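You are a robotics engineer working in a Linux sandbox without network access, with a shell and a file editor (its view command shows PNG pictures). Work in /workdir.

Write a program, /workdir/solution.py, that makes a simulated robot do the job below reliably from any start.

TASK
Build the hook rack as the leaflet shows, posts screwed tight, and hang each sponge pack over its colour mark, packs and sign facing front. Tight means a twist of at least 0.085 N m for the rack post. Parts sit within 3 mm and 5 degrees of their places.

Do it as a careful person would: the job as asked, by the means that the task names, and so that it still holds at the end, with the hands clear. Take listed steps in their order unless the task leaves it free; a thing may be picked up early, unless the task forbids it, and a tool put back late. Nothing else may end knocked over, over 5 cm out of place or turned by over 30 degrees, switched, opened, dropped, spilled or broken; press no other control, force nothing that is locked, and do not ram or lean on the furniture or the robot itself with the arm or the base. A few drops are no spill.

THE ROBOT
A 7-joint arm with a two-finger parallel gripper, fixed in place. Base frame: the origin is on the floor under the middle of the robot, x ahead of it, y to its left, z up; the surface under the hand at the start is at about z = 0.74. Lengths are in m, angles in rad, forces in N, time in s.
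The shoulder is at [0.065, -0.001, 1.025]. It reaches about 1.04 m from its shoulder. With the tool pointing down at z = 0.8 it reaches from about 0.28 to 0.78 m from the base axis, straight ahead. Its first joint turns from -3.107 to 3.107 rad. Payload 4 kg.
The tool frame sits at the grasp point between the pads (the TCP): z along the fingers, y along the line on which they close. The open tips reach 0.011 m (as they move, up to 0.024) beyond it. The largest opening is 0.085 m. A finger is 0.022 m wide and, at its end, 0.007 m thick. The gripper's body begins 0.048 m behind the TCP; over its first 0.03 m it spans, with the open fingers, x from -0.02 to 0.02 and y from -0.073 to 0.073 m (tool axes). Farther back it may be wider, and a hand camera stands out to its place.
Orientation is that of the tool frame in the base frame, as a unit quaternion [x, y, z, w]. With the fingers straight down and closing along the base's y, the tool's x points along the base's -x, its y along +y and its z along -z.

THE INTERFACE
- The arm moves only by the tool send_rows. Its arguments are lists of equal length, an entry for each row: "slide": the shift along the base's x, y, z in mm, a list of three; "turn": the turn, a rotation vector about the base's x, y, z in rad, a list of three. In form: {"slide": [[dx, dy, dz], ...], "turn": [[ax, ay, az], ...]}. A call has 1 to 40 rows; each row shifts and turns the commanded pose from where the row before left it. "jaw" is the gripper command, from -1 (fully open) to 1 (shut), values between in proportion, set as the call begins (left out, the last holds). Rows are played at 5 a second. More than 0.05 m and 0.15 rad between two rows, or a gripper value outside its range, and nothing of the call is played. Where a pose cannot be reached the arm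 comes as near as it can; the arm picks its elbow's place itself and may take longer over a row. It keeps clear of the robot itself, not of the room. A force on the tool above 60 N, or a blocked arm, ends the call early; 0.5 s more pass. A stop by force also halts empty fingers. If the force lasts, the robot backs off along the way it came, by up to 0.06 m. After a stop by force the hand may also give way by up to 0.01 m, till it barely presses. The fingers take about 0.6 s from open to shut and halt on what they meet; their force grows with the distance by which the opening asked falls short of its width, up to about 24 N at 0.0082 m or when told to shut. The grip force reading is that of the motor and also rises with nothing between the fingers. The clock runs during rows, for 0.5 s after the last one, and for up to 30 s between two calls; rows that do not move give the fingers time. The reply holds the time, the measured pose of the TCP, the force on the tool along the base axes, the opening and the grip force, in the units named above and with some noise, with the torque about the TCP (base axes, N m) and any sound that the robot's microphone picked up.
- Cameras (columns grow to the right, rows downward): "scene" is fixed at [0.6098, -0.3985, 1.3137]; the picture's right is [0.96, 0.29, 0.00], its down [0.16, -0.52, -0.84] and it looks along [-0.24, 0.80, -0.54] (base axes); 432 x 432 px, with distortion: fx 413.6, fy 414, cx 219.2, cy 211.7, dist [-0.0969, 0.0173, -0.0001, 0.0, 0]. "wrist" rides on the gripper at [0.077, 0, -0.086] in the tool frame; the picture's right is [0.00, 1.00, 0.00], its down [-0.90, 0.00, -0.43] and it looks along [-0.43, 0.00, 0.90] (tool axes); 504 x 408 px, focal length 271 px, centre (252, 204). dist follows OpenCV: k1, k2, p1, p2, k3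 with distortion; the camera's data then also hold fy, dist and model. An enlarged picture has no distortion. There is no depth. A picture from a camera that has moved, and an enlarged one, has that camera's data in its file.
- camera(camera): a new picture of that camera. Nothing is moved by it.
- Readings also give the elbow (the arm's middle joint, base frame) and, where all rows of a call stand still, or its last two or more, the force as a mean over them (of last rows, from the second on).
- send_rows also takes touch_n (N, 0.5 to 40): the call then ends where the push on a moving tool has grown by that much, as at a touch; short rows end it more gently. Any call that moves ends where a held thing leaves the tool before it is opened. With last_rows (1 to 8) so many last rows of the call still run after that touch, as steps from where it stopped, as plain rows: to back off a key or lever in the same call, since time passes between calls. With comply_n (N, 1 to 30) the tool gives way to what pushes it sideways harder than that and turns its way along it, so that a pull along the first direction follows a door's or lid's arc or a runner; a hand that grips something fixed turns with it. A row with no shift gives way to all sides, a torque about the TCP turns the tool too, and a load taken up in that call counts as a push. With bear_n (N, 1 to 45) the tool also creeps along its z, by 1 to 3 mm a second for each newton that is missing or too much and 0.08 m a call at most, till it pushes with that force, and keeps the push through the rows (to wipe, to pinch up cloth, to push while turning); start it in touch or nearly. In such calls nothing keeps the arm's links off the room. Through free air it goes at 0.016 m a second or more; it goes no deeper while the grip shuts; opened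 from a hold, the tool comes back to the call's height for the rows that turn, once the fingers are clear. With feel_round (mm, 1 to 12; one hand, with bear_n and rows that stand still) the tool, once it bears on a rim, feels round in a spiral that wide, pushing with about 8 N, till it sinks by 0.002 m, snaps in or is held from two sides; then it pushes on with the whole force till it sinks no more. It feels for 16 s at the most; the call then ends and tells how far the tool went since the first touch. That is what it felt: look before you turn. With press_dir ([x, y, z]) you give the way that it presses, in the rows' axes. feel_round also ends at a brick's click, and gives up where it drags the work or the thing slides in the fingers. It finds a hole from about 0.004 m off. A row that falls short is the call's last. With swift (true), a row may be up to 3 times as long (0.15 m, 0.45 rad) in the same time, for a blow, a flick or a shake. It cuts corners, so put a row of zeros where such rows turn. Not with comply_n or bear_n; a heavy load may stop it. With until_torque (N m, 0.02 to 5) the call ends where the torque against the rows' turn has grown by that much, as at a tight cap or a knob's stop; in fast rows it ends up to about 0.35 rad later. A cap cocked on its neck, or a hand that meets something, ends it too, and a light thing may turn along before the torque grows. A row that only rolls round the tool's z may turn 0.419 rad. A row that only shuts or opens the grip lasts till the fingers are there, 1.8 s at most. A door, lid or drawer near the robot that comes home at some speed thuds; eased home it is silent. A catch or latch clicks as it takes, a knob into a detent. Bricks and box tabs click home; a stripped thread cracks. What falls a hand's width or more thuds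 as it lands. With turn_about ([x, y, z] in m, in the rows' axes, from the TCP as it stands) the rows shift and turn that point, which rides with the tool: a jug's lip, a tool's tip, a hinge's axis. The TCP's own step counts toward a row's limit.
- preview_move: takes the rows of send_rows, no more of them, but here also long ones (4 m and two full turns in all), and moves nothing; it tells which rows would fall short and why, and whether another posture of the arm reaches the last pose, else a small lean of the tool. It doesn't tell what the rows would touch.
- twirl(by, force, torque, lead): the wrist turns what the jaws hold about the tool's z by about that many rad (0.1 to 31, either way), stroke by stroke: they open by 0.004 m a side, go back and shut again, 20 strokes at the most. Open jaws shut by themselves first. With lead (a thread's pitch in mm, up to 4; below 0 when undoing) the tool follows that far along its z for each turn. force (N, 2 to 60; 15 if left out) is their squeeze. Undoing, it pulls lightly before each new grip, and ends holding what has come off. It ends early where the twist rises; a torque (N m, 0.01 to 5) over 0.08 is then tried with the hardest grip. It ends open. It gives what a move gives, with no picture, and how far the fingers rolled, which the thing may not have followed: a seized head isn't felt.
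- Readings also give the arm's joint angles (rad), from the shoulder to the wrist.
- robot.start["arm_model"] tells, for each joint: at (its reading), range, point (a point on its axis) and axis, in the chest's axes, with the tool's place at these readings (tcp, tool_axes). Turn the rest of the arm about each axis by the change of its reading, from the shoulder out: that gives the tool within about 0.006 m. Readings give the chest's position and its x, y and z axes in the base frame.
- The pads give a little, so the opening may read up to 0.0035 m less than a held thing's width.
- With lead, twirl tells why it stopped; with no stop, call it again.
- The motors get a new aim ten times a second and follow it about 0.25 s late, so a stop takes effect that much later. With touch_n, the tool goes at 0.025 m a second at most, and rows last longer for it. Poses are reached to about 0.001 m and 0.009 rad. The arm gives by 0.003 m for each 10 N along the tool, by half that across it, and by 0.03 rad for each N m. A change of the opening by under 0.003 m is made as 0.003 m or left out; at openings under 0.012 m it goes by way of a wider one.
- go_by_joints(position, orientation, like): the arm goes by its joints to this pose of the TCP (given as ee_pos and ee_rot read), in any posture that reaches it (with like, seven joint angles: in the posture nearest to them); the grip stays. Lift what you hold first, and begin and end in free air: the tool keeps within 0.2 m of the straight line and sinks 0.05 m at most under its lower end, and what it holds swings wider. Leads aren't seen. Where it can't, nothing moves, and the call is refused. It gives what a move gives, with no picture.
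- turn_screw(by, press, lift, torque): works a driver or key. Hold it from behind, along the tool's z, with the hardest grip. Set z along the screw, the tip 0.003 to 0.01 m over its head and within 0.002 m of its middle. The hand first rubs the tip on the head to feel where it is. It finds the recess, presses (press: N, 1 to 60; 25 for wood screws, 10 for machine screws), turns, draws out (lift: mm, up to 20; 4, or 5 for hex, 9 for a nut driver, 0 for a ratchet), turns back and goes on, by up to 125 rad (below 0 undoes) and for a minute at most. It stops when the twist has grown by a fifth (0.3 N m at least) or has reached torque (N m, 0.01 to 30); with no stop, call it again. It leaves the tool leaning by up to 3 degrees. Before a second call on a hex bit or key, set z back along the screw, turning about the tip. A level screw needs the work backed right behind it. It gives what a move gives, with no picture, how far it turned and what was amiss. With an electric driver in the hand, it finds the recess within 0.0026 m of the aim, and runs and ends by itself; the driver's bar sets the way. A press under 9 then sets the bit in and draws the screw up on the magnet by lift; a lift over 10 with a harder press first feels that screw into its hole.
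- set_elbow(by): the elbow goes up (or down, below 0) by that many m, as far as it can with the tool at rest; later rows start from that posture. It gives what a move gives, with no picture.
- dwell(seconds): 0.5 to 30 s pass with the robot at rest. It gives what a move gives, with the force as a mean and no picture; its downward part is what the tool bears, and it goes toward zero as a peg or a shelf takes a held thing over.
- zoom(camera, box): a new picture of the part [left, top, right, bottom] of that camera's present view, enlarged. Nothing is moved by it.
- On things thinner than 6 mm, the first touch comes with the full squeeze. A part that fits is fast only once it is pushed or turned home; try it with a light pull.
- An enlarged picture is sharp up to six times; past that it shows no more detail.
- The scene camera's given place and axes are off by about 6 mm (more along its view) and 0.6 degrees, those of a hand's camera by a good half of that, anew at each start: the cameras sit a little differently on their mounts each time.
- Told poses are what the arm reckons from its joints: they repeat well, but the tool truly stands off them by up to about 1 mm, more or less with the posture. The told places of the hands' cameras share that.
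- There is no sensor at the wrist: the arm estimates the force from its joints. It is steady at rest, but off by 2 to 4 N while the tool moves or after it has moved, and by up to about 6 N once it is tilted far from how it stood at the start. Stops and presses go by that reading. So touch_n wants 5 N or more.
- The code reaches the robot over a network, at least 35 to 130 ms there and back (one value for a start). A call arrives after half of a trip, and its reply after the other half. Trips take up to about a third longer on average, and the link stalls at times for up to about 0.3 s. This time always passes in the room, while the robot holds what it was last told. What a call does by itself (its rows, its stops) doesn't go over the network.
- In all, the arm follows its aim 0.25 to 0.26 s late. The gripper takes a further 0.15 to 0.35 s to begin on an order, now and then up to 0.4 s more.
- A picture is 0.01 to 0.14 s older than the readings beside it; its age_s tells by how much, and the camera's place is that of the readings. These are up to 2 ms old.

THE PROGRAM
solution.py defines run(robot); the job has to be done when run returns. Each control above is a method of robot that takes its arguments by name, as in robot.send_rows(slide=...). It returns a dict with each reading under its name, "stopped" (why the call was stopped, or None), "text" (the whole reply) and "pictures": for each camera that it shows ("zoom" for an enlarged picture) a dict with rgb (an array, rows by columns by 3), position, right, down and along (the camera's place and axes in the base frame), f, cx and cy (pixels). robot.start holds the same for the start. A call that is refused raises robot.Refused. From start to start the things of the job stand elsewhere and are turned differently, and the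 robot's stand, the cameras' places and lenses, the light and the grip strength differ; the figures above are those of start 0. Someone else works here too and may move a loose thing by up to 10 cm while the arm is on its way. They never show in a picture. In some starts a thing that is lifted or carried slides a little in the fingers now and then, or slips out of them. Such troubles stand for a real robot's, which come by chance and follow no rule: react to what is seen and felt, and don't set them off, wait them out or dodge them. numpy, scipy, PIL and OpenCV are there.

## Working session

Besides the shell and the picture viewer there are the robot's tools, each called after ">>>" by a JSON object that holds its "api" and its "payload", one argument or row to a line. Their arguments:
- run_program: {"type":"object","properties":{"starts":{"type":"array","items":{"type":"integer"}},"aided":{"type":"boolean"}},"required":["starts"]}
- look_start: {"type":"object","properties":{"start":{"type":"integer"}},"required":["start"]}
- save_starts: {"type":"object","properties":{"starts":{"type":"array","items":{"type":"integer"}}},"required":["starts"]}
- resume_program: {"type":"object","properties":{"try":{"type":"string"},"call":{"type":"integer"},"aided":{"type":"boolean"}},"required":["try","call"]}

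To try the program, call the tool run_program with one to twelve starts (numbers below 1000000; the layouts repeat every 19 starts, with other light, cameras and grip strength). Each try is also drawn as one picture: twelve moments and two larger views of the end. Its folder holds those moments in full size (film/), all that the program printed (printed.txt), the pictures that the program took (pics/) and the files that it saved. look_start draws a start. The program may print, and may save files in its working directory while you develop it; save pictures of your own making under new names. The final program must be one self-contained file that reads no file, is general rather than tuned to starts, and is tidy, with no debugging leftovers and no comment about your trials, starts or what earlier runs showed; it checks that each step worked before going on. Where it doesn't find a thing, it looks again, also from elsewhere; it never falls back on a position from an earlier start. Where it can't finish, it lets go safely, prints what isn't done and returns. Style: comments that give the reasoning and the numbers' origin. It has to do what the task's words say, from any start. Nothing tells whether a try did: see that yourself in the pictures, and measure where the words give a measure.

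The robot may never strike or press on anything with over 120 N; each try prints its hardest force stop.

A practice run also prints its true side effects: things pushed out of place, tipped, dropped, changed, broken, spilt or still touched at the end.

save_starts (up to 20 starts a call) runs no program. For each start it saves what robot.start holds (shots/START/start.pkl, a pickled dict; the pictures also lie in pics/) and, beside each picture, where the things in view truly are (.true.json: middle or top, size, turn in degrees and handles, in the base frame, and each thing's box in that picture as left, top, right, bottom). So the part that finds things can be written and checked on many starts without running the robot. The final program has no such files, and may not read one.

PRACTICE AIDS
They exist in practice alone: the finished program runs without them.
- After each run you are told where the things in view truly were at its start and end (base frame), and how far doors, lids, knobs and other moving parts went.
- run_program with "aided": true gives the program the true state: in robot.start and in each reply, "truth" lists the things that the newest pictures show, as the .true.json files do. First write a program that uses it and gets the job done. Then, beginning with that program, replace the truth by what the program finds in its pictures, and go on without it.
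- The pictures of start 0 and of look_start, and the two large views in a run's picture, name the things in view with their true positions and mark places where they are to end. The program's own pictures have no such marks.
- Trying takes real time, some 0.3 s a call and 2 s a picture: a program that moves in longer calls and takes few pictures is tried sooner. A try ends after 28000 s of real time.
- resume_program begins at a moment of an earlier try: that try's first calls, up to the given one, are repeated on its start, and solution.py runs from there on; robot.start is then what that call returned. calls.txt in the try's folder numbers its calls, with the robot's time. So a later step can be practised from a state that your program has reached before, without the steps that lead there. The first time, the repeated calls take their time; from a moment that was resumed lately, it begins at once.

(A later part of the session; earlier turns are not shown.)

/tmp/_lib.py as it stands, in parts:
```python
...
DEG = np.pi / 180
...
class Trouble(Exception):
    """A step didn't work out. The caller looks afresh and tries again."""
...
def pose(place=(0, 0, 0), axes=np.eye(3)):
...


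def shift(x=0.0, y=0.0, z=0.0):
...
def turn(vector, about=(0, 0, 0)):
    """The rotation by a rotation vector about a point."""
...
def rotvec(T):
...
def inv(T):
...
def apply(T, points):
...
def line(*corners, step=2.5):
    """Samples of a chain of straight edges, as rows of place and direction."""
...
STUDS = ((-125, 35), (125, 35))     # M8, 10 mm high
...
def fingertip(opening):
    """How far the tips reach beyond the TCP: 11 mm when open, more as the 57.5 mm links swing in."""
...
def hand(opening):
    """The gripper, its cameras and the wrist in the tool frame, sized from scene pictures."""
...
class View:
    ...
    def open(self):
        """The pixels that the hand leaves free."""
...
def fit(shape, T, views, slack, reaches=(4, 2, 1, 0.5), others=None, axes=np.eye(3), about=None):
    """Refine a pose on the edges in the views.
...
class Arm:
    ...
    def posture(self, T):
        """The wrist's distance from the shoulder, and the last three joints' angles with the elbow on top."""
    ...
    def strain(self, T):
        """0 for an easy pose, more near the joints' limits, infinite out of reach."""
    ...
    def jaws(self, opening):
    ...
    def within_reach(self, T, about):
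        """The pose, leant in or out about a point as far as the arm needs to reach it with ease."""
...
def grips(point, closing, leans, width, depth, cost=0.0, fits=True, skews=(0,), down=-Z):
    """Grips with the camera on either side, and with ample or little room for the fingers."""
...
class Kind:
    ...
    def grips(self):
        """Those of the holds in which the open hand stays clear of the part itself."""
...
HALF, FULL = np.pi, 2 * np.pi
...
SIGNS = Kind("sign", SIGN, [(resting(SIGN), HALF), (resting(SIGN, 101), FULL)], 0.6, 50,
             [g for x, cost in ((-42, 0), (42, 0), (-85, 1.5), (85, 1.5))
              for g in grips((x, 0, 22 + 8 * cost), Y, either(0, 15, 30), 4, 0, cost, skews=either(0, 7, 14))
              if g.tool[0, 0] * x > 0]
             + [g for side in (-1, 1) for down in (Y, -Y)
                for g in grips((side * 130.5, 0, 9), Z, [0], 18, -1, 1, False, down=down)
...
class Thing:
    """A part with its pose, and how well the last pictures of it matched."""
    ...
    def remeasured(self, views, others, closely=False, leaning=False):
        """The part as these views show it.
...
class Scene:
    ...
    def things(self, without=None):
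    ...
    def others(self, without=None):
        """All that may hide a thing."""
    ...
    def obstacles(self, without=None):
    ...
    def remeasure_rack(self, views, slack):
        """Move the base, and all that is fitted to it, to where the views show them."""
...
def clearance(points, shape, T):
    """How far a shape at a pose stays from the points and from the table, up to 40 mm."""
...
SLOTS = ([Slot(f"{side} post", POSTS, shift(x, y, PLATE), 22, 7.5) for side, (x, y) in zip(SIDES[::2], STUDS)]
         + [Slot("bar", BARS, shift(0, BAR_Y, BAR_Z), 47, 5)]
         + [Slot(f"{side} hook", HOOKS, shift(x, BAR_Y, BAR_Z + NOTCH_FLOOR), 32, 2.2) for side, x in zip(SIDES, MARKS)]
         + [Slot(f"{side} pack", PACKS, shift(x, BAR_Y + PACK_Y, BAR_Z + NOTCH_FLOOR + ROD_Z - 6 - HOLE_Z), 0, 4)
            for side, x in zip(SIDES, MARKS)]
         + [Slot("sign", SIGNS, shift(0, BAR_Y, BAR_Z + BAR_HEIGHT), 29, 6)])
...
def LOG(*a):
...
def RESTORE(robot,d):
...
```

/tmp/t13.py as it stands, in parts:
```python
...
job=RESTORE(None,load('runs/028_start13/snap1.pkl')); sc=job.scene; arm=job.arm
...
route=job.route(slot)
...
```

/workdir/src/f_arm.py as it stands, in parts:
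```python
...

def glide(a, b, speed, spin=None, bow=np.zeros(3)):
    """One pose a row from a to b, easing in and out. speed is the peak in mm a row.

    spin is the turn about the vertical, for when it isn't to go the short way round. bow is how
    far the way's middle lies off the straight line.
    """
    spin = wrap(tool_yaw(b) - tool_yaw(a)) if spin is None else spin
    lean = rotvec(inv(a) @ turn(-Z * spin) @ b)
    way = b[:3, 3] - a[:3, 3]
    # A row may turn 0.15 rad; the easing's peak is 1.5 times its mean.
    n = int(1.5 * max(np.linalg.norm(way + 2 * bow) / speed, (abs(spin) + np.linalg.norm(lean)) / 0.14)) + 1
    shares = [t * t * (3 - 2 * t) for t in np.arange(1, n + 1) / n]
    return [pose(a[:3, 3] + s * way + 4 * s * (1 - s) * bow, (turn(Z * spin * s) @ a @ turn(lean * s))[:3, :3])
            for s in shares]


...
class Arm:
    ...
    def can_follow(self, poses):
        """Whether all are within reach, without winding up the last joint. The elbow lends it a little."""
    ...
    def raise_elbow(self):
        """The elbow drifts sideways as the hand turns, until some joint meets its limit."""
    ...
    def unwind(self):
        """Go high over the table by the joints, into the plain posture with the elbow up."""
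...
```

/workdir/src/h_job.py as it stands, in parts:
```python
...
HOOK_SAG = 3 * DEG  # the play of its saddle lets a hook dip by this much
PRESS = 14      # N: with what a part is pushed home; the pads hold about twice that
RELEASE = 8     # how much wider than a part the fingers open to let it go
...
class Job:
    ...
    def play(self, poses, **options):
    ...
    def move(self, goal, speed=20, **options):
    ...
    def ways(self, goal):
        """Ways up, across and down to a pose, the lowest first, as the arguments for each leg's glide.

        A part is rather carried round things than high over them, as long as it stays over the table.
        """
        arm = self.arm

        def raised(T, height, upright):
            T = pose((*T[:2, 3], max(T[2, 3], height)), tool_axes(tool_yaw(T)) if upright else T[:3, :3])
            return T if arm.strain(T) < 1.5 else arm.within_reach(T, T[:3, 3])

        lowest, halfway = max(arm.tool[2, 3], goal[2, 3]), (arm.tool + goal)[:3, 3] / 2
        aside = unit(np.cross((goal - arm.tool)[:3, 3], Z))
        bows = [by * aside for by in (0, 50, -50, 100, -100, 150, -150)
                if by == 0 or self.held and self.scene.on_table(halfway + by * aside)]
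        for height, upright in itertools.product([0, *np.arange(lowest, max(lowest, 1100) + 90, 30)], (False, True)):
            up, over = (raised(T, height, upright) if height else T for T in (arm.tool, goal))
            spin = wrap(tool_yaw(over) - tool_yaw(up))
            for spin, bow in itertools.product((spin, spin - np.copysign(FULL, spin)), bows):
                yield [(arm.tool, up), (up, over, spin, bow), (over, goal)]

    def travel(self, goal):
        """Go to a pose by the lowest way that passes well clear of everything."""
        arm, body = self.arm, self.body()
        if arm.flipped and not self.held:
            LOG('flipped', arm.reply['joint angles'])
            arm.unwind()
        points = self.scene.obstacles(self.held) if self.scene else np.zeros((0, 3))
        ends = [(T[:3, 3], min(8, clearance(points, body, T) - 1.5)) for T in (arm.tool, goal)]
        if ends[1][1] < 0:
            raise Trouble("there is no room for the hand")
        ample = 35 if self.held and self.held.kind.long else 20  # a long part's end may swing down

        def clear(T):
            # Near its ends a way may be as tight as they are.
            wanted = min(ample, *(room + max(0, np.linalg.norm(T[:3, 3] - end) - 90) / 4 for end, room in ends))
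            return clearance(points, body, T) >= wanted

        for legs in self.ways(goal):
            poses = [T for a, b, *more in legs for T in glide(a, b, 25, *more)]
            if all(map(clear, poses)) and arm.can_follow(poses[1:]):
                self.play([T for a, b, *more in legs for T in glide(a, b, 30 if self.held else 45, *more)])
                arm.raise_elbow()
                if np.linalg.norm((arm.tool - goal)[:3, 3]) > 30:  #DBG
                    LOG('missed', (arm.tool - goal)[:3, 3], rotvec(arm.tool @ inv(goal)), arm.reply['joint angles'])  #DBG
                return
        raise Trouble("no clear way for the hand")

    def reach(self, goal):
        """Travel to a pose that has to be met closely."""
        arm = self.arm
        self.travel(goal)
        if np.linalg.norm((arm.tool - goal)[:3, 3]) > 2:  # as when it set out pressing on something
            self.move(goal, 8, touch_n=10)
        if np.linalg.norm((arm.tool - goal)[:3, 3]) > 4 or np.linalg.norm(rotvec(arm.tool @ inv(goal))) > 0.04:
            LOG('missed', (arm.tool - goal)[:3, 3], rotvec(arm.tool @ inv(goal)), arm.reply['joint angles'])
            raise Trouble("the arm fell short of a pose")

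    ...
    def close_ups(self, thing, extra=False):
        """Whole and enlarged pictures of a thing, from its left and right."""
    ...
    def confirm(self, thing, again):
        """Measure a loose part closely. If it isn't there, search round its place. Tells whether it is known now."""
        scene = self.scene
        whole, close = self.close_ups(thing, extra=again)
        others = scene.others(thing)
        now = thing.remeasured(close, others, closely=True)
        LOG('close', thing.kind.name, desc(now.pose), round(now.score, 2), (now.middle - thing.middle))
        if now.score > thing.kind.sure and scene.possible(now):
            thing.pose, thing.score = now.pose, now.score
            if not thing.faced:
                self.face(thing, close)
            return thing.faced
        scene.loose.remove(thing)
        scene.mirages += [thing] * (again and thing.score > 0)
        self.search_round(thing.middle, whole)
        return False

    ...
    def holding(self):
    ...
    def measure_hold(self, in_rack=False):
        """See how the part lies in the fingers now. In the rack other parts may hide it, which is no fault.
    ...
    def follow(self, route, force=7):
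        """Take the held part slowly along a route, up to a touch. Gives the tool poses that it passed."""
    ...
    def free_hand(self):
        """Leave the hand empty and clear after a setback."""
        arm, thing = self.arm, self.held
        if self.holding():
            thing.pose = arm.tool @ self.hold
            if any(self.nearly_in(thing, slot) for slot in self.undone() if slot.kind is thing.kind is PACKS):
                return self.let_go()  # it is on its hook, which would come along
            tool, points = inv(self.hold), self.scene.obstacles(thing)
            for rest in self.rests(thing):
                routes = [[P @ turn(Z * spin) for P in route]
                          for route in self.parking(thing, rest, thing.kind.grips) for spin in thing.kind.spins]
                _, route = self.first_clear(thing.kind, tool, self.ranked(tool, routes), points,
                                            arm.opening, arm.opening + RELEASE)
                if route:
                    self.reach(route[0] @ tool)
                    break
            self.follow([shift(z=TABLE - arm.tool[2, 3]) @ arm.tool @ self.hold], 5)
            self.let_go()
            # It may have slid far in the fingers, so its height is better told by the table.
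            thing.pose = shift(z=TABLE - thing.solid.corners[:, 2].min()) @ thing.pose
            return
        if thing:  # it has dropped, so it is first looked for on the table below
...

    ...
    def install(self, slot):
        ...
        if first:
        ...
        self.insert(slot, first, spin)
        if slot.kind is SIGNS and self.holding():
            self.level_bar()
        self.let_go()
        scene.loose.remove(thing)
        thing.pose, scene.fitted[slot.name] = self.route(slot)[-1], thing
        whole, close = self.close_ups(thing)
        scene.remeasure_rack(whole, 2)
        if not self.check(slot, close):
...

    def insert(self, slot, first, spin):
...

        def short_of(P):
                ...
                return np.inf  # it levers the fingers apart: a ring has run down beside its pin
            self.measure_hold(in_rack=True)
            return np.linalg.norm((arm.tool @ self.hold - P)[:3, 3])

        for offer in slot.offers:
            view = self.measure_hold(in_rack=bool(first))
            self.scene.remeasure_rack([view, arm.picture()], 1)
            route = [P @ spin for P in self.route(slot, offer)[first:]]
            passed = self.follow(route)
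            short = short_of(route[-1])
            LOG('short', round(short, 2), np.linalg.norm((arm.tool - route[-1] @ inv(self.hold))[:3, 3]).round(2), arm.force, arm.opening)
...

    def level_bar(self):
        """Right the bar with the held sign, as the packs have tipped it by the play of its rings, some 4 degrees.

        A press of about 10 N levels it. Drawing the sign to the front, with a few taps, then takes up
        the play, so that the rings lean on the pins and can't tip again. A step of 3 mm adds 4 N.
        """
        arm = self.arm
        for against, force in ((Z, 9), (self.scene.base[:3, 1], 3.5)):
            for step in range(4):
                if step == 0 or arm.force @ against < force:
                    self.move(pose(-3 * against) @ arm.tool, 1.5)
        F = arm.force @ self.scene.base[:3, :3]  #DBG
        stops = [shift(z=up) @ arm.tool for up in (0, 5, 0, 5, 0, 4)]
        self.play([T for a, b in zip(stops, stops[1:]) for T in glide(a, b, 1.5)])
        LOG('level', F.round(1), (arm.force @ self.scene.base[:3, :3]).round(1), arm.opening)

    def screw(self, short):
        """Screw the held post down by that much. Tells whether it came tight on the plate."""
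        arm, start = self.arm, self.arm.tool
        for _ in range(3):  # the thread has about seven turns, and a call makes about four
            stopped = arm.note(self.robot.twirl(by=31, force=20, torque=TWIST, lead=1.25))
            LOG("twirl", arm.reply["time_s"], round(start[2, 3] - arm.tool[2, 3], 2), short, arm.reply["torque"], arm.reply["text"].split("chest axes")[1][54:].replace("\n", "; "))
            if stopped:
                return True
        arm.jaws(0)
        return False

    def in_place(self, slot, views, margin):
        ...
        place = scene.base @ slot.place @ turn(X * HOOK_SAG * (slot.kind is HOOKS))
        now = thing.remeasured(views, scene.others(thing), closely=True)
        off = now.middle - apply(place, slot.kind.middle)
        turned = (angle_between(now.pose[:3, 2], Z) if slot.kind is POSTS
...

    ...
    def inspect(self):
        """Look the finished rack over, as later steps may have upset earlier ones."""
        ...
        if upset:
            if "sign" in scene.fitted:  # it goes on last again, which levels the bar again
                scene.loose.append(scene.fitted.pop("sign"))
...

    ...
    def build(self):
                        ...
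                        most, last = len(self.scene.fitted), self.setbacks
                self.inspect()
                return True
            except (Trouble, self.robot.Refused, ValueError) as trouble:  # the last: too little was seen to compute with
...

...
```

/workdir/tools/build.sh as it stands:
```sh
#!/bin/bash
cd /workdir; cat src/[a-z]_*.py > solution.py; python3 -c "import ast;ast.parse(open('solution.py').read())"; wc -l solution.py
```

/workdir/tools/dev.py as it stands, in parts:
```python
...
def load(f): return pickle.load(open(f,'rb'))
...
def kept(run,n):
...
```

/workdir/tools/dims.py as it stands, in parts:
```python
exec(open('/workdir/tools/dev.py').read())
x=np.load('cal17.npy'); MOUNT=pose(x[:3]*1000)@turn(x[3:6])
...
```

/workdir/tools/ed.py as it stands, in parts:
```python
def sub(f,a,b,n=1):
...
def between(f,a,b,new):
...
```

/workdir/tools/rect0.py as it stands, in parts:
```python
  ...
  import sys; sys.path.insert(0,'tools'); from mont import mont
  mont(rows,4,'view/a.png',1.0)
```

```bash
cd /workdir && cat > /tmp/e1.py <<'E'
exec(open('/workdir/tools/ed.py').read())
sub('src/h_job.py',"""        scene.mirages += [thing] * (again and thing.score > 0)
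""","""        if again and thing.score > 0:
            scene.mirages.append(thing)
""")
sub('src/f_arm.py',"def glide(a, b, speed, spin=None, bow=np.zeros(3)):","def glide(a, b, speed, spin=None, roll=0.0, bow=np.zeros(3)):")
sub('src/f_arm.py',"""    spin is the turn about the vertical, for when it isn't to go the short way round. bow is how
    far the way's middle lies off the straight line.
""","""    spin is the turn about the vertical, for when it isn't to go the short way round. roll may add a
    whole turn about the fingers. bow is how far the way's middle lies off the straight line.
""")
sub('src/f_arm.py',"(abs(spin) + np.linalg.norm(lean)) / 0.14)","(abs(spin) + abs(roll) + np.linalg.norm(lean)) / 0.14)")
sub('src/f_arm.py',"""    return [pose(a[:3, 3] + s * way + 4 * s * (1 - s) * bow, (turn(Z * spin * s) @ a @ turn(lean * s))[:3, :3])
            for s in shares]""","""    return [pose(a[:3, 3] + s * way + 4 * s * (1 - s) * bow,
                 (turn(Z * spin * s) @ a @ turn(lean * s) @ turn(Z * roll * s))[:3, :3]) for s in shares]""")
sub('src/h_job.py',"""            for spin, bow in itertools.product((spin, spin - np.copysign(FULL, spin)), bows):
                yield [(arm.tool, up), (up, over, spin, bow), (over, goal)]
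""","""            turns = [(spin, 0), (spin - np.copysign(FULL, spin), 0), (spin, np.copysign(FULL, spin))]
            for turning, bow in itertools.product(turns, bows):
                yield [(arm.tool, up), (up, over, *turning, bow), (over, goal)]
""")
between('src/h_job.py','    def travel(self, goal):','    def reach(self, goal):','''    def clear_way(self, goal):
        """The lowest way to a pose that passes well clear of everything, or None."""
        arm, body = self.arm, self.body()
        points = self.scene.obstacles(self.held) if self.scene else np.zeros((0, 3))
        ends = [(T[:3, 3], min(8, clearance(points, body, T) - 1.5)) for T in (arm.tool, goal)]
        ample = 35 if self.held and self.held.kind.long else 20  # a long part's end may swing down

        def clear(T):
            # Near its ends a way may be as tight as they are.
            wanted = min(ample, *(room + max(0, np.linalg.norm(T[:3, 3] - end) - 90) / 4 for end, room in ends))
            return clearance(points, body, T) >= wanted

        for legs in self.ways(goal) if ends[1][1] >= 0 else []:
            poses = [T for a, b, *more in legs for T in glide(a, b, 25, *more)]
            if arm.can_follow(poses[1:]) and all(map(clear, poses)):
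                return legs
        return None

    def travel(self, goal):
        arm = self.arm
        if arm.flipped and not self.held:
            LOG('flipped', arm.reply['joint angles'])
            arm.unwind()
        legs = self.clear_way(goal)
        if not legs:
            raise Trouble("there is no clear way for the hand")
        self.play([T for a, b, *more in legs for T in glide(a, b, 30 if self.held else 45, *more)])
        arm.raise_elbow()
        if np.linalg.norm((arm.tool - goal)[:3, 3]) > 30:  #DBG
            LOG('missed', (arm.tool - goal)[:3, 3], rotvec(arm.tool @ inv(goal)), arm.reply['joint angles'])  #DBG

''')
sub('src/h_job.py',"""                if route:
                    self.reach(route[0] @ tool)""","""                if route and self.clear_way(route[0] @ tool):
                    self.reach(route[0] @ tool)""")
E
cat tools/ed.py; python3 /tmp/e1.py; cat >> /tmp/t13.py <<'E'
t0=time.time(); L=job.clear_way(goal); print(L and (L[1][2:],L[1][0][:3,3]),time.time()-t0)
E
python3 /tmp/t13.py | tail -1; grep -n "def reach" -B3 -A3 src/h_job.py; awk '/SNAP 9 0/,0' runs/028_start0/log.txt | grep -vE "stock|elbow|hover|rack " | cut -c1-150
```

```text
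def sub(f,a,b,n=1):
    f='/workdir/'+f; s=open(f).read(); assert s.count(a)>=1,(f,a); open(f,'w').write(s.replace(a,b,n))
def between(f,a,b,new):
    f='/workdir/'+f; s=open(f).read(); i=s.index(a); j=s.index(b,i); open(f,'w').write(s[:i]+new+s[j:])
((np.float64(0.9923104828106712), np.float64(6.283185307179586), array([ 0.,  0., -0.])), array([689.65, 218.22, 875.  ])) 2.205035448074341
112-        if np.linalg.norm((arm.tool - goal)[:3, 3]) > 30:  #DBG
113-            LOG('missed', (arm.tool - goal)[:3, 3], rotvec(arm.tool @ inv(goal)), arm.reply['joint angles'])  #DBG
114-
115:    def reach(self, goal):
116-        """Travel to a pose that has to be met closely."""
117-        arm = self.arm
118-        self.travel(goal)
```

```bash
cd /workdir && python3 - <<'E'
exec(open('/workdir/tools/ed.py').read())
sub('src/h_job.py',"(spin, np.copysign(FULL, spin))]","(spin, FULL), (spin, -FULL)]")
E
for s in 0 15; do echo == $s; awk '/SNAP 9/,0' runs/028_start$s/log.txt | grep -vE "stock|elbow|hover|rack " | sed 's/stopped in row.*//' | cut -c1-150; done
```

```text
== 0
[395] SNAP 9 1 time 865.0
[401] close sign [374.5 273.8 738.5] yaw 138.6 z[-0. -0.  1.] 0.64 [0.01 0.01 0.34]
[405] plan sign True 0.59 (4, 20, array([ 0.,  0., -1.]), array([429.11,   0.  ,   0.56,  -1.34]), array([606.04,  -0.  ,   1.23,  -1.6 ]))
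[412] closed 4.0 20.1 [-1.  -0.7  0.1]
[415] sight 22.9 [-0.6 -0.   0. ]
[415] hold [ 0.8  -0.6  -2.32] [-0.03  0.   -0.13] 0.63
[418] sight 18.7 [0. 2. 0.]
[418] hold [ 1.19 -0.6  -5.3 ] [-0.25 -2.   -0.15] 0.68
[421] sight 11.7 [-0.  -1.6 -0. ]
[421] hold [ 0.86 -0.67 -5.17] [-0.37 -2.   -0.08] 0.71
[423] stopped [507.5 344.7 934.5] [-1.5 -1.2  0.1] 4.0 
[425] hold [ 1.07 -0.74 -2.88] [-0.21 -2.   -0.05] 0.7
[425] short 2.99 2.7 [-1.5 -1.2  0.1] 4.0
[428] hold [ 0.86 -0.64 -1.89] [-0.27 -2.   -0.07] 0.68
[428] pushed 1.44 [-1.3 -2.   6.7] 4.0
[433] level [ 0.7  8.  10. ] [0.2 7.3 3.9] 4.0
[442] CHECK sign [ 0.04 -5.66  8.12] [ 2.32 -0.83 -0.75] 9.9 0.63 938.4
[451] CHECK sign [-1.95 -5.53 10.37] [ 3.8 -4.1 -1.6] 11.9 0.72 947.2
[451] TROUBLE the sign isn't in its place 
[452] SNAP 9 2 time 951.7
[458] close sign [480.3 375.7 899.6] yaw -55.7 z[-0.1   0.02  0.99] 0.69 [0.05 0.12 0.97]
[458] plan sign True 0.55 (4, 20, array([ 0.,  0., -1.]), array([596.33,   0.09,   1.17,   1.28]), array([613.69,  -0.  ,   1.25,   1.4 ]))
[465] closed 4.0 20.6 [-0.9 -0.1 -1.6]
[468] hold [ 0.   -0.66 -0.12] [0.25 0.   0.05] 0.66
[472] hold [-0.42 -0.69  0.55] [0.23 0.   0.09] 0.62
[472] short 1.33 1.56 [-1.4 -0.3  0. ] 4.0
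[475] hold [-0.46 -0.81  0.44] [0.49 0.   0.1 ] 0.63
[475] pushed 1.53 [-3.4 -3.8  5.9] 4.0
[480] level [0.4 7.6 8.2] [-0.6  7.8  2.5] 4.0
[489] CHECK sign [ 0.87 -3.23  7.86] [3.45 3.01 0.76] 8.5 0.71 1011.3
[498] CHECK sign [-0.13 -1.86  1.55] [ 4.14 -0.21 -0.13] 2.4 0.4 1019.9
[504] CHECK left post [-0.88  0.23 -0.68] [ 1.08 -0.3  -3.35] 1.1 0.6 1029.2
[504] CHECK right post [ 0.29 -0.07  0.24] [ 0.87 -0.34 -0.45] 0.4 0.61 1029.2
[504] CHECK bar [-0.06  3.06 -0.99] [-11.18  -1.14  -0.94] 3.2 0.71 1029.2
[513] CHECK bar [-0.49 -0.68  1.77] [ 3.8  -0.11  0.16] 2.0 0.61 1040.7
[513] CHECK left hook [-0.45 -0.53 -1.76] [4.3  2.57 0.35] 1.9 0.54 1040.7
[513] CHECK middle hook [-0.93 -0.33 -2.41] [4.34 0.89 0.06] 2.6 0.56 1040.7
[513] CHECK right hook [ 0.45 -0.37 -2.1 ] [4.59 0.43 0.18] 2.2 0.48 1040.7
[513] CHECK left pack [-0.32  0.38 -1.47] [1.36 0.1  0.57] 1.5 0.58 1040.7
[513] CHECK middle pack [-0.9   0.18 -1.12] [ 1.4  -0.03  1.11] 1.4 0.6 1040.7
[513] CHECK right pack [ 0.46 -1.04 -1.59] [ 1.29 -0.12  0.68] 2.0 0.61 1040.7
[513] CHECK sign [0.55 0.97 4.76] [ 2.9   1.08 -1.28] 4.9 0.62 1040.7
[513] SNAP 99 2 time 1040.7
[515] TRUE bar[-1,35,142]y-180t4 hook[-2,6,135]y0t7 hook[-71,7,135]y0t7 hook[70,6,135]y0t7 pack[-70,2,96]y1t1 pack[-1,2,96]y1t1 pack[69,0,96]y1t1 sign
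== 15
[369] SNAP 9 0 time 830.0
[375] close sign [417.7 283.5 741.2] yaw 137.1 z[-0.01 -0.01  1.  ] 0.72 [-0.43 -0.05  0.93]
[379] plan sign True 0.52 (4, 20, array([ 0.,  0., -1.]), array([466.51,   0.  ,   0.64,  -1.33]), array([653.82,   0.  ,   1.36,  -1.27]))
[386] closed 4.0 32.4 [-1.4  1.5 -0.1]
[387] stopped [448.3 254.8 817.9] [-1.4  0.1  1.4] 0.0 
[387] TROUBLE the arm stopped: 
[399] close sign [418.7 282.1 740.2] yaw -43.1 z[-0. -0.  1.] 0.78 [ 0.71 -1.49  0.21]
[399] SNAP 9 1 time 876.3
[405] close sign [418.7 282.3 738.7] yaw -43.0 z[-0.   -0.01  1.  ] 0.74 [-0.02  0.04 -1.53]
[405] plan sign True 0.52 (4, 20, array([ 0.,  0., -1.]), array([466.51,  -0.01,   0.64,  -1.31]), array([653.82,   0.  ,   1.36,  -1.27]))
[412] closed 4.0 32.2 [-0.6  1.5  2. ]
[415] sight 26.0 [ 0. -0.  0.]
[415] hold [ 0.54 -0.14 -3.57] [-0.06 -0.    0.01] 0.73
[418] sight 23.4 [ 0.6 -0.4 -0. ]
[418] hold [ 0.42 -0.02 -3.2 ] [0.09 0.4  0.02] 0.72
[421] sight 21.0 [-0.   0.4 -0. ]
[421] hold [ 0.54 -0.16 -3.58] [-0.09 -0.    0.03] 0.76
[425] hold [ 0.97 -0.36 -3.71] [ 0.05 -0.    0.01] 0.77
[425] short 3.07 2.95 [-0.7 -0.3  6.7] 4.0
[428] hold [ 0.86 -0.41 -3.71] [-0.02 -0.   -0.07] 0.77
[428] pushed 2.95 [-1.9 -1.2 13.5] 4.0
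[433] level [-2.4  8.6 13. ] [-0.4 10.1  8.4] 4.0
[442] CHECK sign [-1.94 -6.54  4.52] [ 4.62 -1.66  1.71] 8.2 0.55 946.8
[451] CHECK sign [ 0.04 -6.28  4.59] [4.86 0.21 1.96] 7.8 0.49 955.8
[451] TROUBLE the sign isn't in its place 
[461] close sign [532.9 369.4 892.8] yaw -36.7 z[-0.05 -0.06  1.  ] 0.5 [ 0.26  0.01 -0.9 ]
[461] Traceback (most recent call last):
  File "solution.py", line 2182, in run
    ok=job.build()
  File "solution.py", line 2055, in build
    self.regain()
    ~~~~~~~~~~~^^
  File "solution.py", line 1865, in regain
    self.check_doubts()
    ~~~~~~~~~~~~~~~~~^^
  File "solution.py", line 1861, in check_doubts
    self.confirm(min(doubtful, key=lambda thing: thing.score), True)
    ~~~~~~~~~~~~^^^^^^^^^^^^^^^^^^^^^^^^^^^^^^^^^^^^^^^^^^^^^^^^^^^^
  File "solution.py", line 1552, in confirm
    scene.mirages += [thing] * (again and thing.score > 0)
                     ~~~~~~~~^~~~~~~~~~~~~~~~~~~~~~~~~~~~~
TypeError: can't multiply sequence by non-int of type 'numpy.bool'
```

```bash
cd /workdir && cat > /tmp/v.py <<'E'
exec(open('/workdir/tools/dev.py').read())
run=sys.argv[1]; ims=[]
for n in sys.argv[2:]:
    v=kept(run,int(n)); im=np.ascontiguousarray(cv2.resize(v.rgb[:,:,::-1],(504,408))); cv2.putText(im,n,(5,20),0,0.7,(0,0,255),2); ims.append(im)
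while len(ims)%3: ims.append(ims[0]*0)
cv2.imwrite('view/a.png',np.vstack([np.hstack(ims[i:i+3]) for i in range(0,len(ims),3)]))
E
ls runs/028_start15 | grep -E "v04[2-6]" | tr '\n' ' '; python3 /tmp/v.py 028_start15 420 421 422 424 425 442 448 451 461
```

```text
v0420.pkl v0421.pkl v0422.pkl v0424.pkl v0425.pkl v0427.pkl v0428.pkl v0438.pkl v0439.pkl v0441.pkl v0442.pkl v0444.pkl v0445.pkl v0447.pkl v0448.pkl v0450.pkl v0451.pkl v0454.pkl v0455.pkl v0457.pkl v0458.pkl v0460.pkl v0461.pkl 
```

View /workdir/view/a.png

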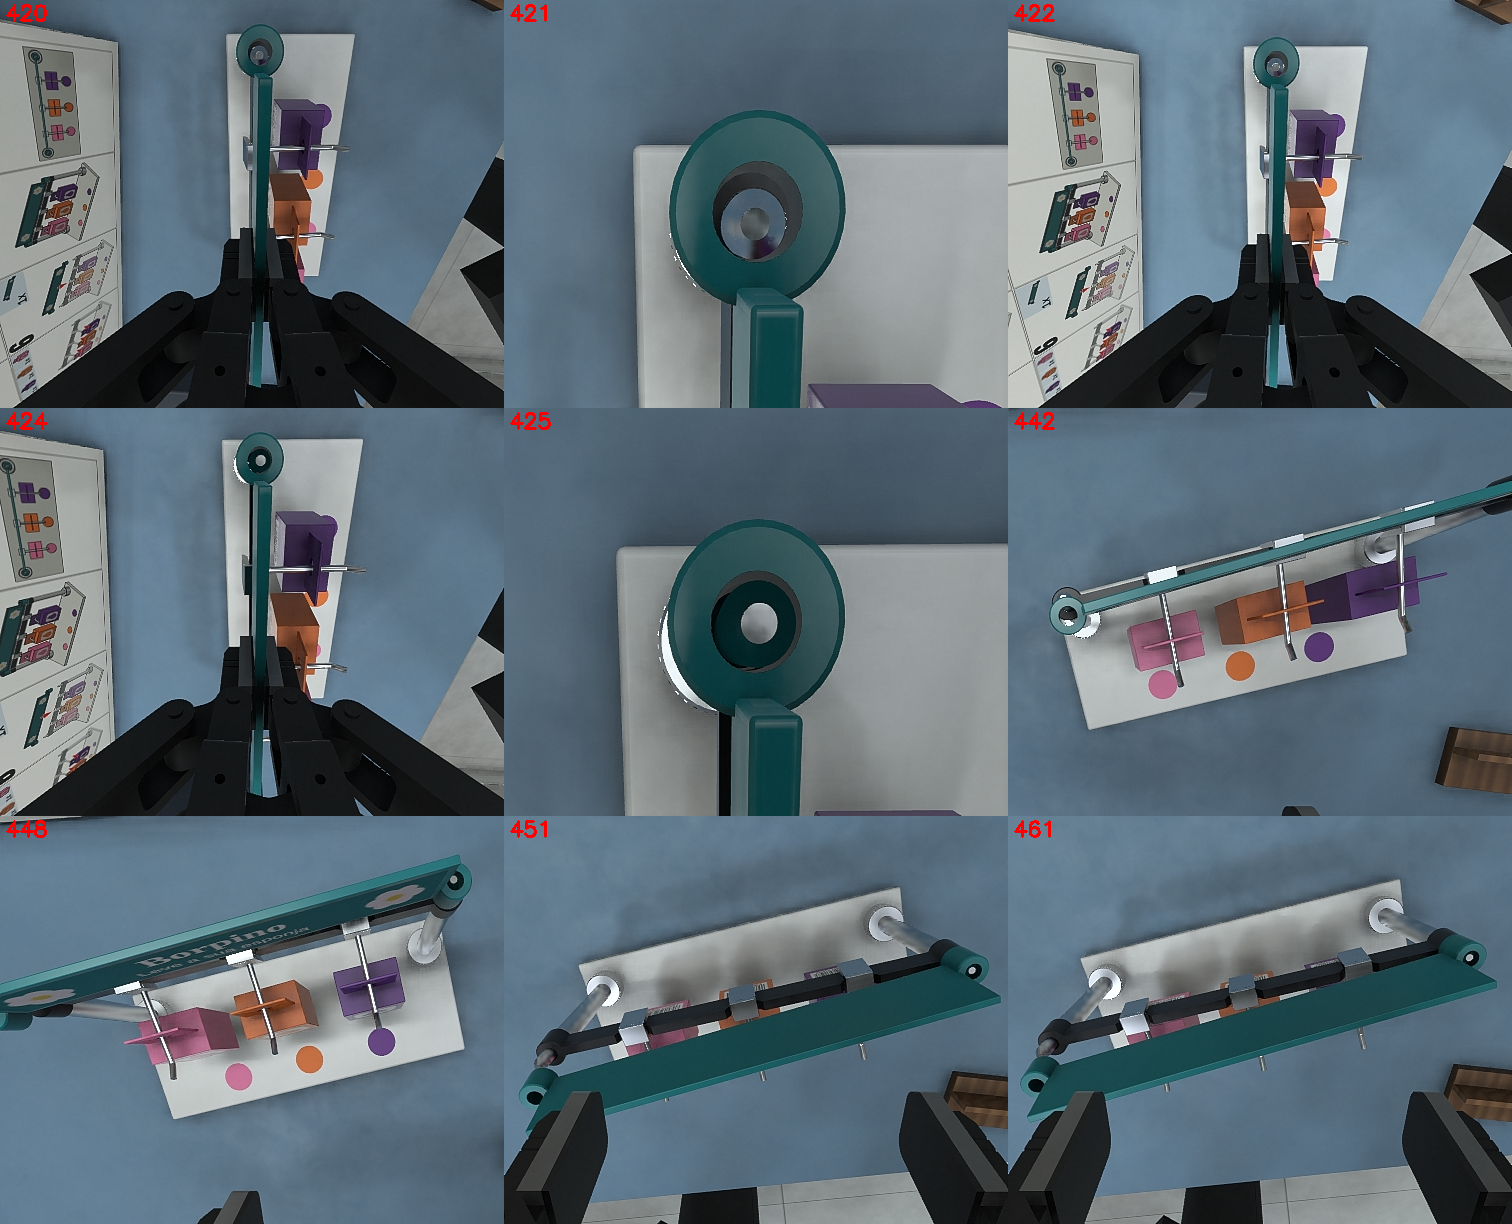

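```bash
cd /workdir && cat > /tmp/e2.py <<'E'
exec(open('/workdir/tools/ed.py').read())
sub('src/h_job.py',"""        if slot.kind is SIGNS and self.holding():
            self.level_bar()
""","")
between('src/h_job.py','    def level_bar(self):','    def screw(self','''    def level_bar(self):
        """Right the bar, which the packs have tipped by the play of its rings, some 4 degrees.

        The fingers reach down past the sign, square the bar between their pads and draw it to the
        front. That takes up the play, so the rings lean on the pins and can't tip again.
        """
        arm, scene = self.arm, self.scene
        bar, gap = scene.fitted["bar"], 22
        points = scene.obstacles(bar)
        tool = min((bar.pose @ grip.tool for grip in LEVELLING),
                   key=lambda T: arm.strain(T) + abs(arm.posture(T)[3]) / 5 + 9 * (clearance(points, hand(gap), T) < 1.5))
        above = shift(z=80) @ tool  # the sign's top is 70 mm above the bar's foot
        above = arm.within_reach(above, apply(above, Z * fingertip(gap)))
        arm.jaws(gap)
        self.reach(above)
        self.move(tool, 5, touch_n=8)
        arm.jaws(0)
        F, width = arm.force @ scene.base[:3, :3], arm.opening  #DBG
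        self.move(pose(-DRAW * scene.base[:3, 1]) @ tool, 1.5)
        LOG('level', F.round(1), (arm.force @ scene.base[:3, :3]).round(1), width, arm.opening)
        arm.jaws(gap)
        self.move(tool, 5)
        self.move(above, 8)

''')
sub('src/h_job.py',"PRESS = 14 ","""LEVELLING = [grip for x in (-35, 35) for grip in grips((x, 0, 6), Y, [0], 6, 0)]  # on the bar, between the hooks
DRAW = 2.5      # the rings' play of 0.7 mm, and what the arm gives under about 3 N
PRESS = 14 """)
sub('src/h_job.py',"""                self.inspect()
""","""                self.level_bar()
                self.inspect()
""")
sub('src/h_job.py',"# it goes on last again, which levels the bar again","# it may be in the way, and it goes on last again")
sub('src/h_job.py',"""            self.measure_hold(in_rack=True)
            return np.linalg.norm((arm.tool @ self.hold - P)[:3, 3])
""","""            self.measure_hold(in_rack=True)
            # If the sign's far ring stands on its pin, the near one swings down as though all had slid home.
            holds = [self.hold, offered] if slot.kind is SIGNS else [self.hold]
            return max(np.linalg.norm((arm.tool @ hold - P)[:3, 3]) for hold in holds)
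""")
sub('src/h_job.py',"""            passed = self.follow(route)
""","""            offered, passed = self.hold, self.follow(route)
""")
E
python3 /tmp/e2.py; grep -H "CHECK sign\|CHECK bar" runs/02[5-8]*/log.txt | awk '$(NF-2)>3' | sed 's/runs.//;s/.log.txt//' | cut -c1-130
```

```text
025_start11:[504] CHECK sign [ -0.51   4.04 -14.28] [-0.85 -1.3   1.94] 14.8 0.64 1193.2
025_start4:[442] CHECK sign [ 0.58 -2.81  2.96] [2.43 0.93 0.53] 4.1 0.62 943.2
025_start9:[445] CHECK sign [ -1.07  -2.26 -13.44] [ 3.11 -1.63  0.12] 13.7 0.34 985.0
025_start9:[454] CHECK sign [-0.52 -8.96 -0.9 ] [8.14 0.55 4.24] 9.0 0.47 993.9
028_start0:[442] CHECK sign [ 0.04 -5.66  8.12] [ 2.32 -0.83 -0.75] 9.9 0.63 938.4
028_start0:[451] CHECK sign [-1.95 -5.53 10.37] [ 3.8 -4.1 -1.6] 11.9 0.72 947.2
028_start0:[489] CHECK sign [ 0.87 -3.23  7.86] [3.45 3.01 0.76] 8.5 0.71 1011.3
028_start0:[504] CHECK bar [-0.06  3.06 -0.99] [-11.18  -1.14  -0.94] 3.2 0.71 1029.2
028_start0:[513] CHECK sign [0.55 0.97 4.76] [ 2.9   1.08 -1.28] 4.9 0.62 1040.7
028_start15:[442] CHECK sign [-1.94 -6.54  4.52] [ 4.62 -1.66  1.71] 8.2 0.55 946.8
028_start15:[451] CHECK sign [ 0.04 -6.28  4.59] [4.86 0.21 1.96] 7.8 0.49 955.8
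028_start18:[191] CHECK bar [-0.14 -0.16 10.04] [ 0.41  3.98 -0.11] 10.0 0.66 550.9
028_start18:[200] CHECK bar [ 0.05 -0.22 10.26] [-0.2   3.97 -0.07] 10.3 0.65 560.5
028_start18:[465] CHECK sign [ -0.86  -1.94 -10.06] [-3.25 -1.67 -0.49] 10.3 0.62 989.5
028_start18:[480] CHECK sign [  0.13   3.1  -15.23] [ 2.33 -0.14  2.29] 15.5 0.64 1007.8
```

```bash
cd /workdir && cat > /tmp/chk.py <<'E'
exec(open('/workdir/tools/dev.py').read())
import re
def misses(T): return [T@turn(np.array(v)*DEG,(x,0,0)) for x,_ in STUDS for v in ((0,np.copysign(4,x),0),(0,0,3),(0,0,-3))]
def test(run,n,k,name):
    f=sorted(glob.glob(f'runs/{run}/snap9*.pkl' if name=='sign' else f'runs/{run}/snap2*.pkl'),key=lambda f:abs(load(f)['n']-n))[0]
    job=RESTORE(None,load(f)); sc=job.scene; slot=[s for s in SLOTS if s.name==name][0]
    t=[t for t in sc.things() if t.kind is slot.kind][0]; t.pose=place=sc.base@slot.place
    V=[kept(run,n-3*i) for i in range(k)]; o=sc.others(t)
    a=t.remeasured(V,o,closely=True); b=max((Thing(t.kind,T).remeasured(V,o,leaning=True) for T in misses(place)),key=lambda t:t.score)
    c=fit(t.kind.shape,place,V,(0.3,0.3,0.2,3,0.05,0.1),(1.5,0.7),o)[1]
    print(run,n,k,name,'tight',round(c,2),*[f"{(x.middle-t.middle)@place[:3,:3]} {x.score:.2f}" for x in (a,b)],flush=True)
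for a in [('025_start9',454,3,'sign'),('028_start0',451,3,'sign'),('028_start0',498,3,'sign'),('028_start15',451,3,'sign'),('028_start18',200,3,'bar'),('025_start11',513,3,'sign'),('028_start18',474,3,'sign'),('028_start18',489,3,'sign')]:
    try: test(*a)
    except Exception as e: print(a,e)
E
python3 /tmp/chk.py
```

```text
025_start9 454 3 sign tight 0.21 [-0.54 -8.95 -0.74] 0.46 [  0.19 -10.19   1.27] 0.77
028_start0 451 3 sign tight 0.26 [-1.95 -5.53 10.37] 0.72 [-1.44 -7.46  6.59] 0.49
028_start0 498 3 sign tight 0.27 [-0.23 -1.88  1.33] 0.39 [ 0.74 -3.7   9.07] 0.56
028_start15 451 3 sign tight 0.24 [ 0.01 -6.28  4.54] 0.50 [ 0.18 -6.31  3.25] 0.50
028_start18 200 3 bar tight 0.25 [ 0.05 -0.22 10.26] 0.65 [ 0.04 -0.22 10.27] 0.66
025_start11 513 3 sign tight 0.78 [-0.   -1.61  1.18] 0.83 [ 0.01 -1.61  1.21] 0.83
028_start18 474 3 sign tight 0.52 [-0.03 -2.53  0.53] 0.66 [ 0.25 -2.2   1.05] 0.76
028_start18 489 3 sign tight 0.52 [-0.07 -0.69  0.86] 0.53 [ 0.14 -2.25  1.08] 0.75
```

```bash
cd /workdir && cat > /tmp/e3.py <<'E'
exec(open('/workdir/tools/ed.py').read())
sub('src/h_job.py',"""        now = thing.remeasured(views, scene.others(thing), closely=True)
        off = now.middle""","""        others = scene.others(thing)
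        fits = [thing.remeasured(views, others, closely=True)]
        if slot.kind.long:  # one ring may have missed, and stand on its pin (4 degrees) or beside it (3 degrees)
            missed = [thing.pose @ turn(angles * DEG, x * X) for x, _ in STUDS for angles in (np.sign(x) * 4 * Y, 3 * Z, -3 * Z)]
            fits += [Thing(slot.kind, T).remeasured(views, others, leaning=True) for T in missed]
        now = max(fits, key=lambda found: found.score + 0.03 * (found is fits[0]))
        off = now.middle""")
sub('src/h_job.py',"""        whole, close = self.close_ups(thing)
        scene.remeasure_rack(whole, 2)""","""        whole, close = self.close_ups(thing, extra=slot.kind.long)  # views from along an edge don't tell its height
        scene.remeasure_rack(whole, 2)""")
E
python3 /tmp/e3.py; bash tools/build.sh
```

```text
2216 solution.py
```

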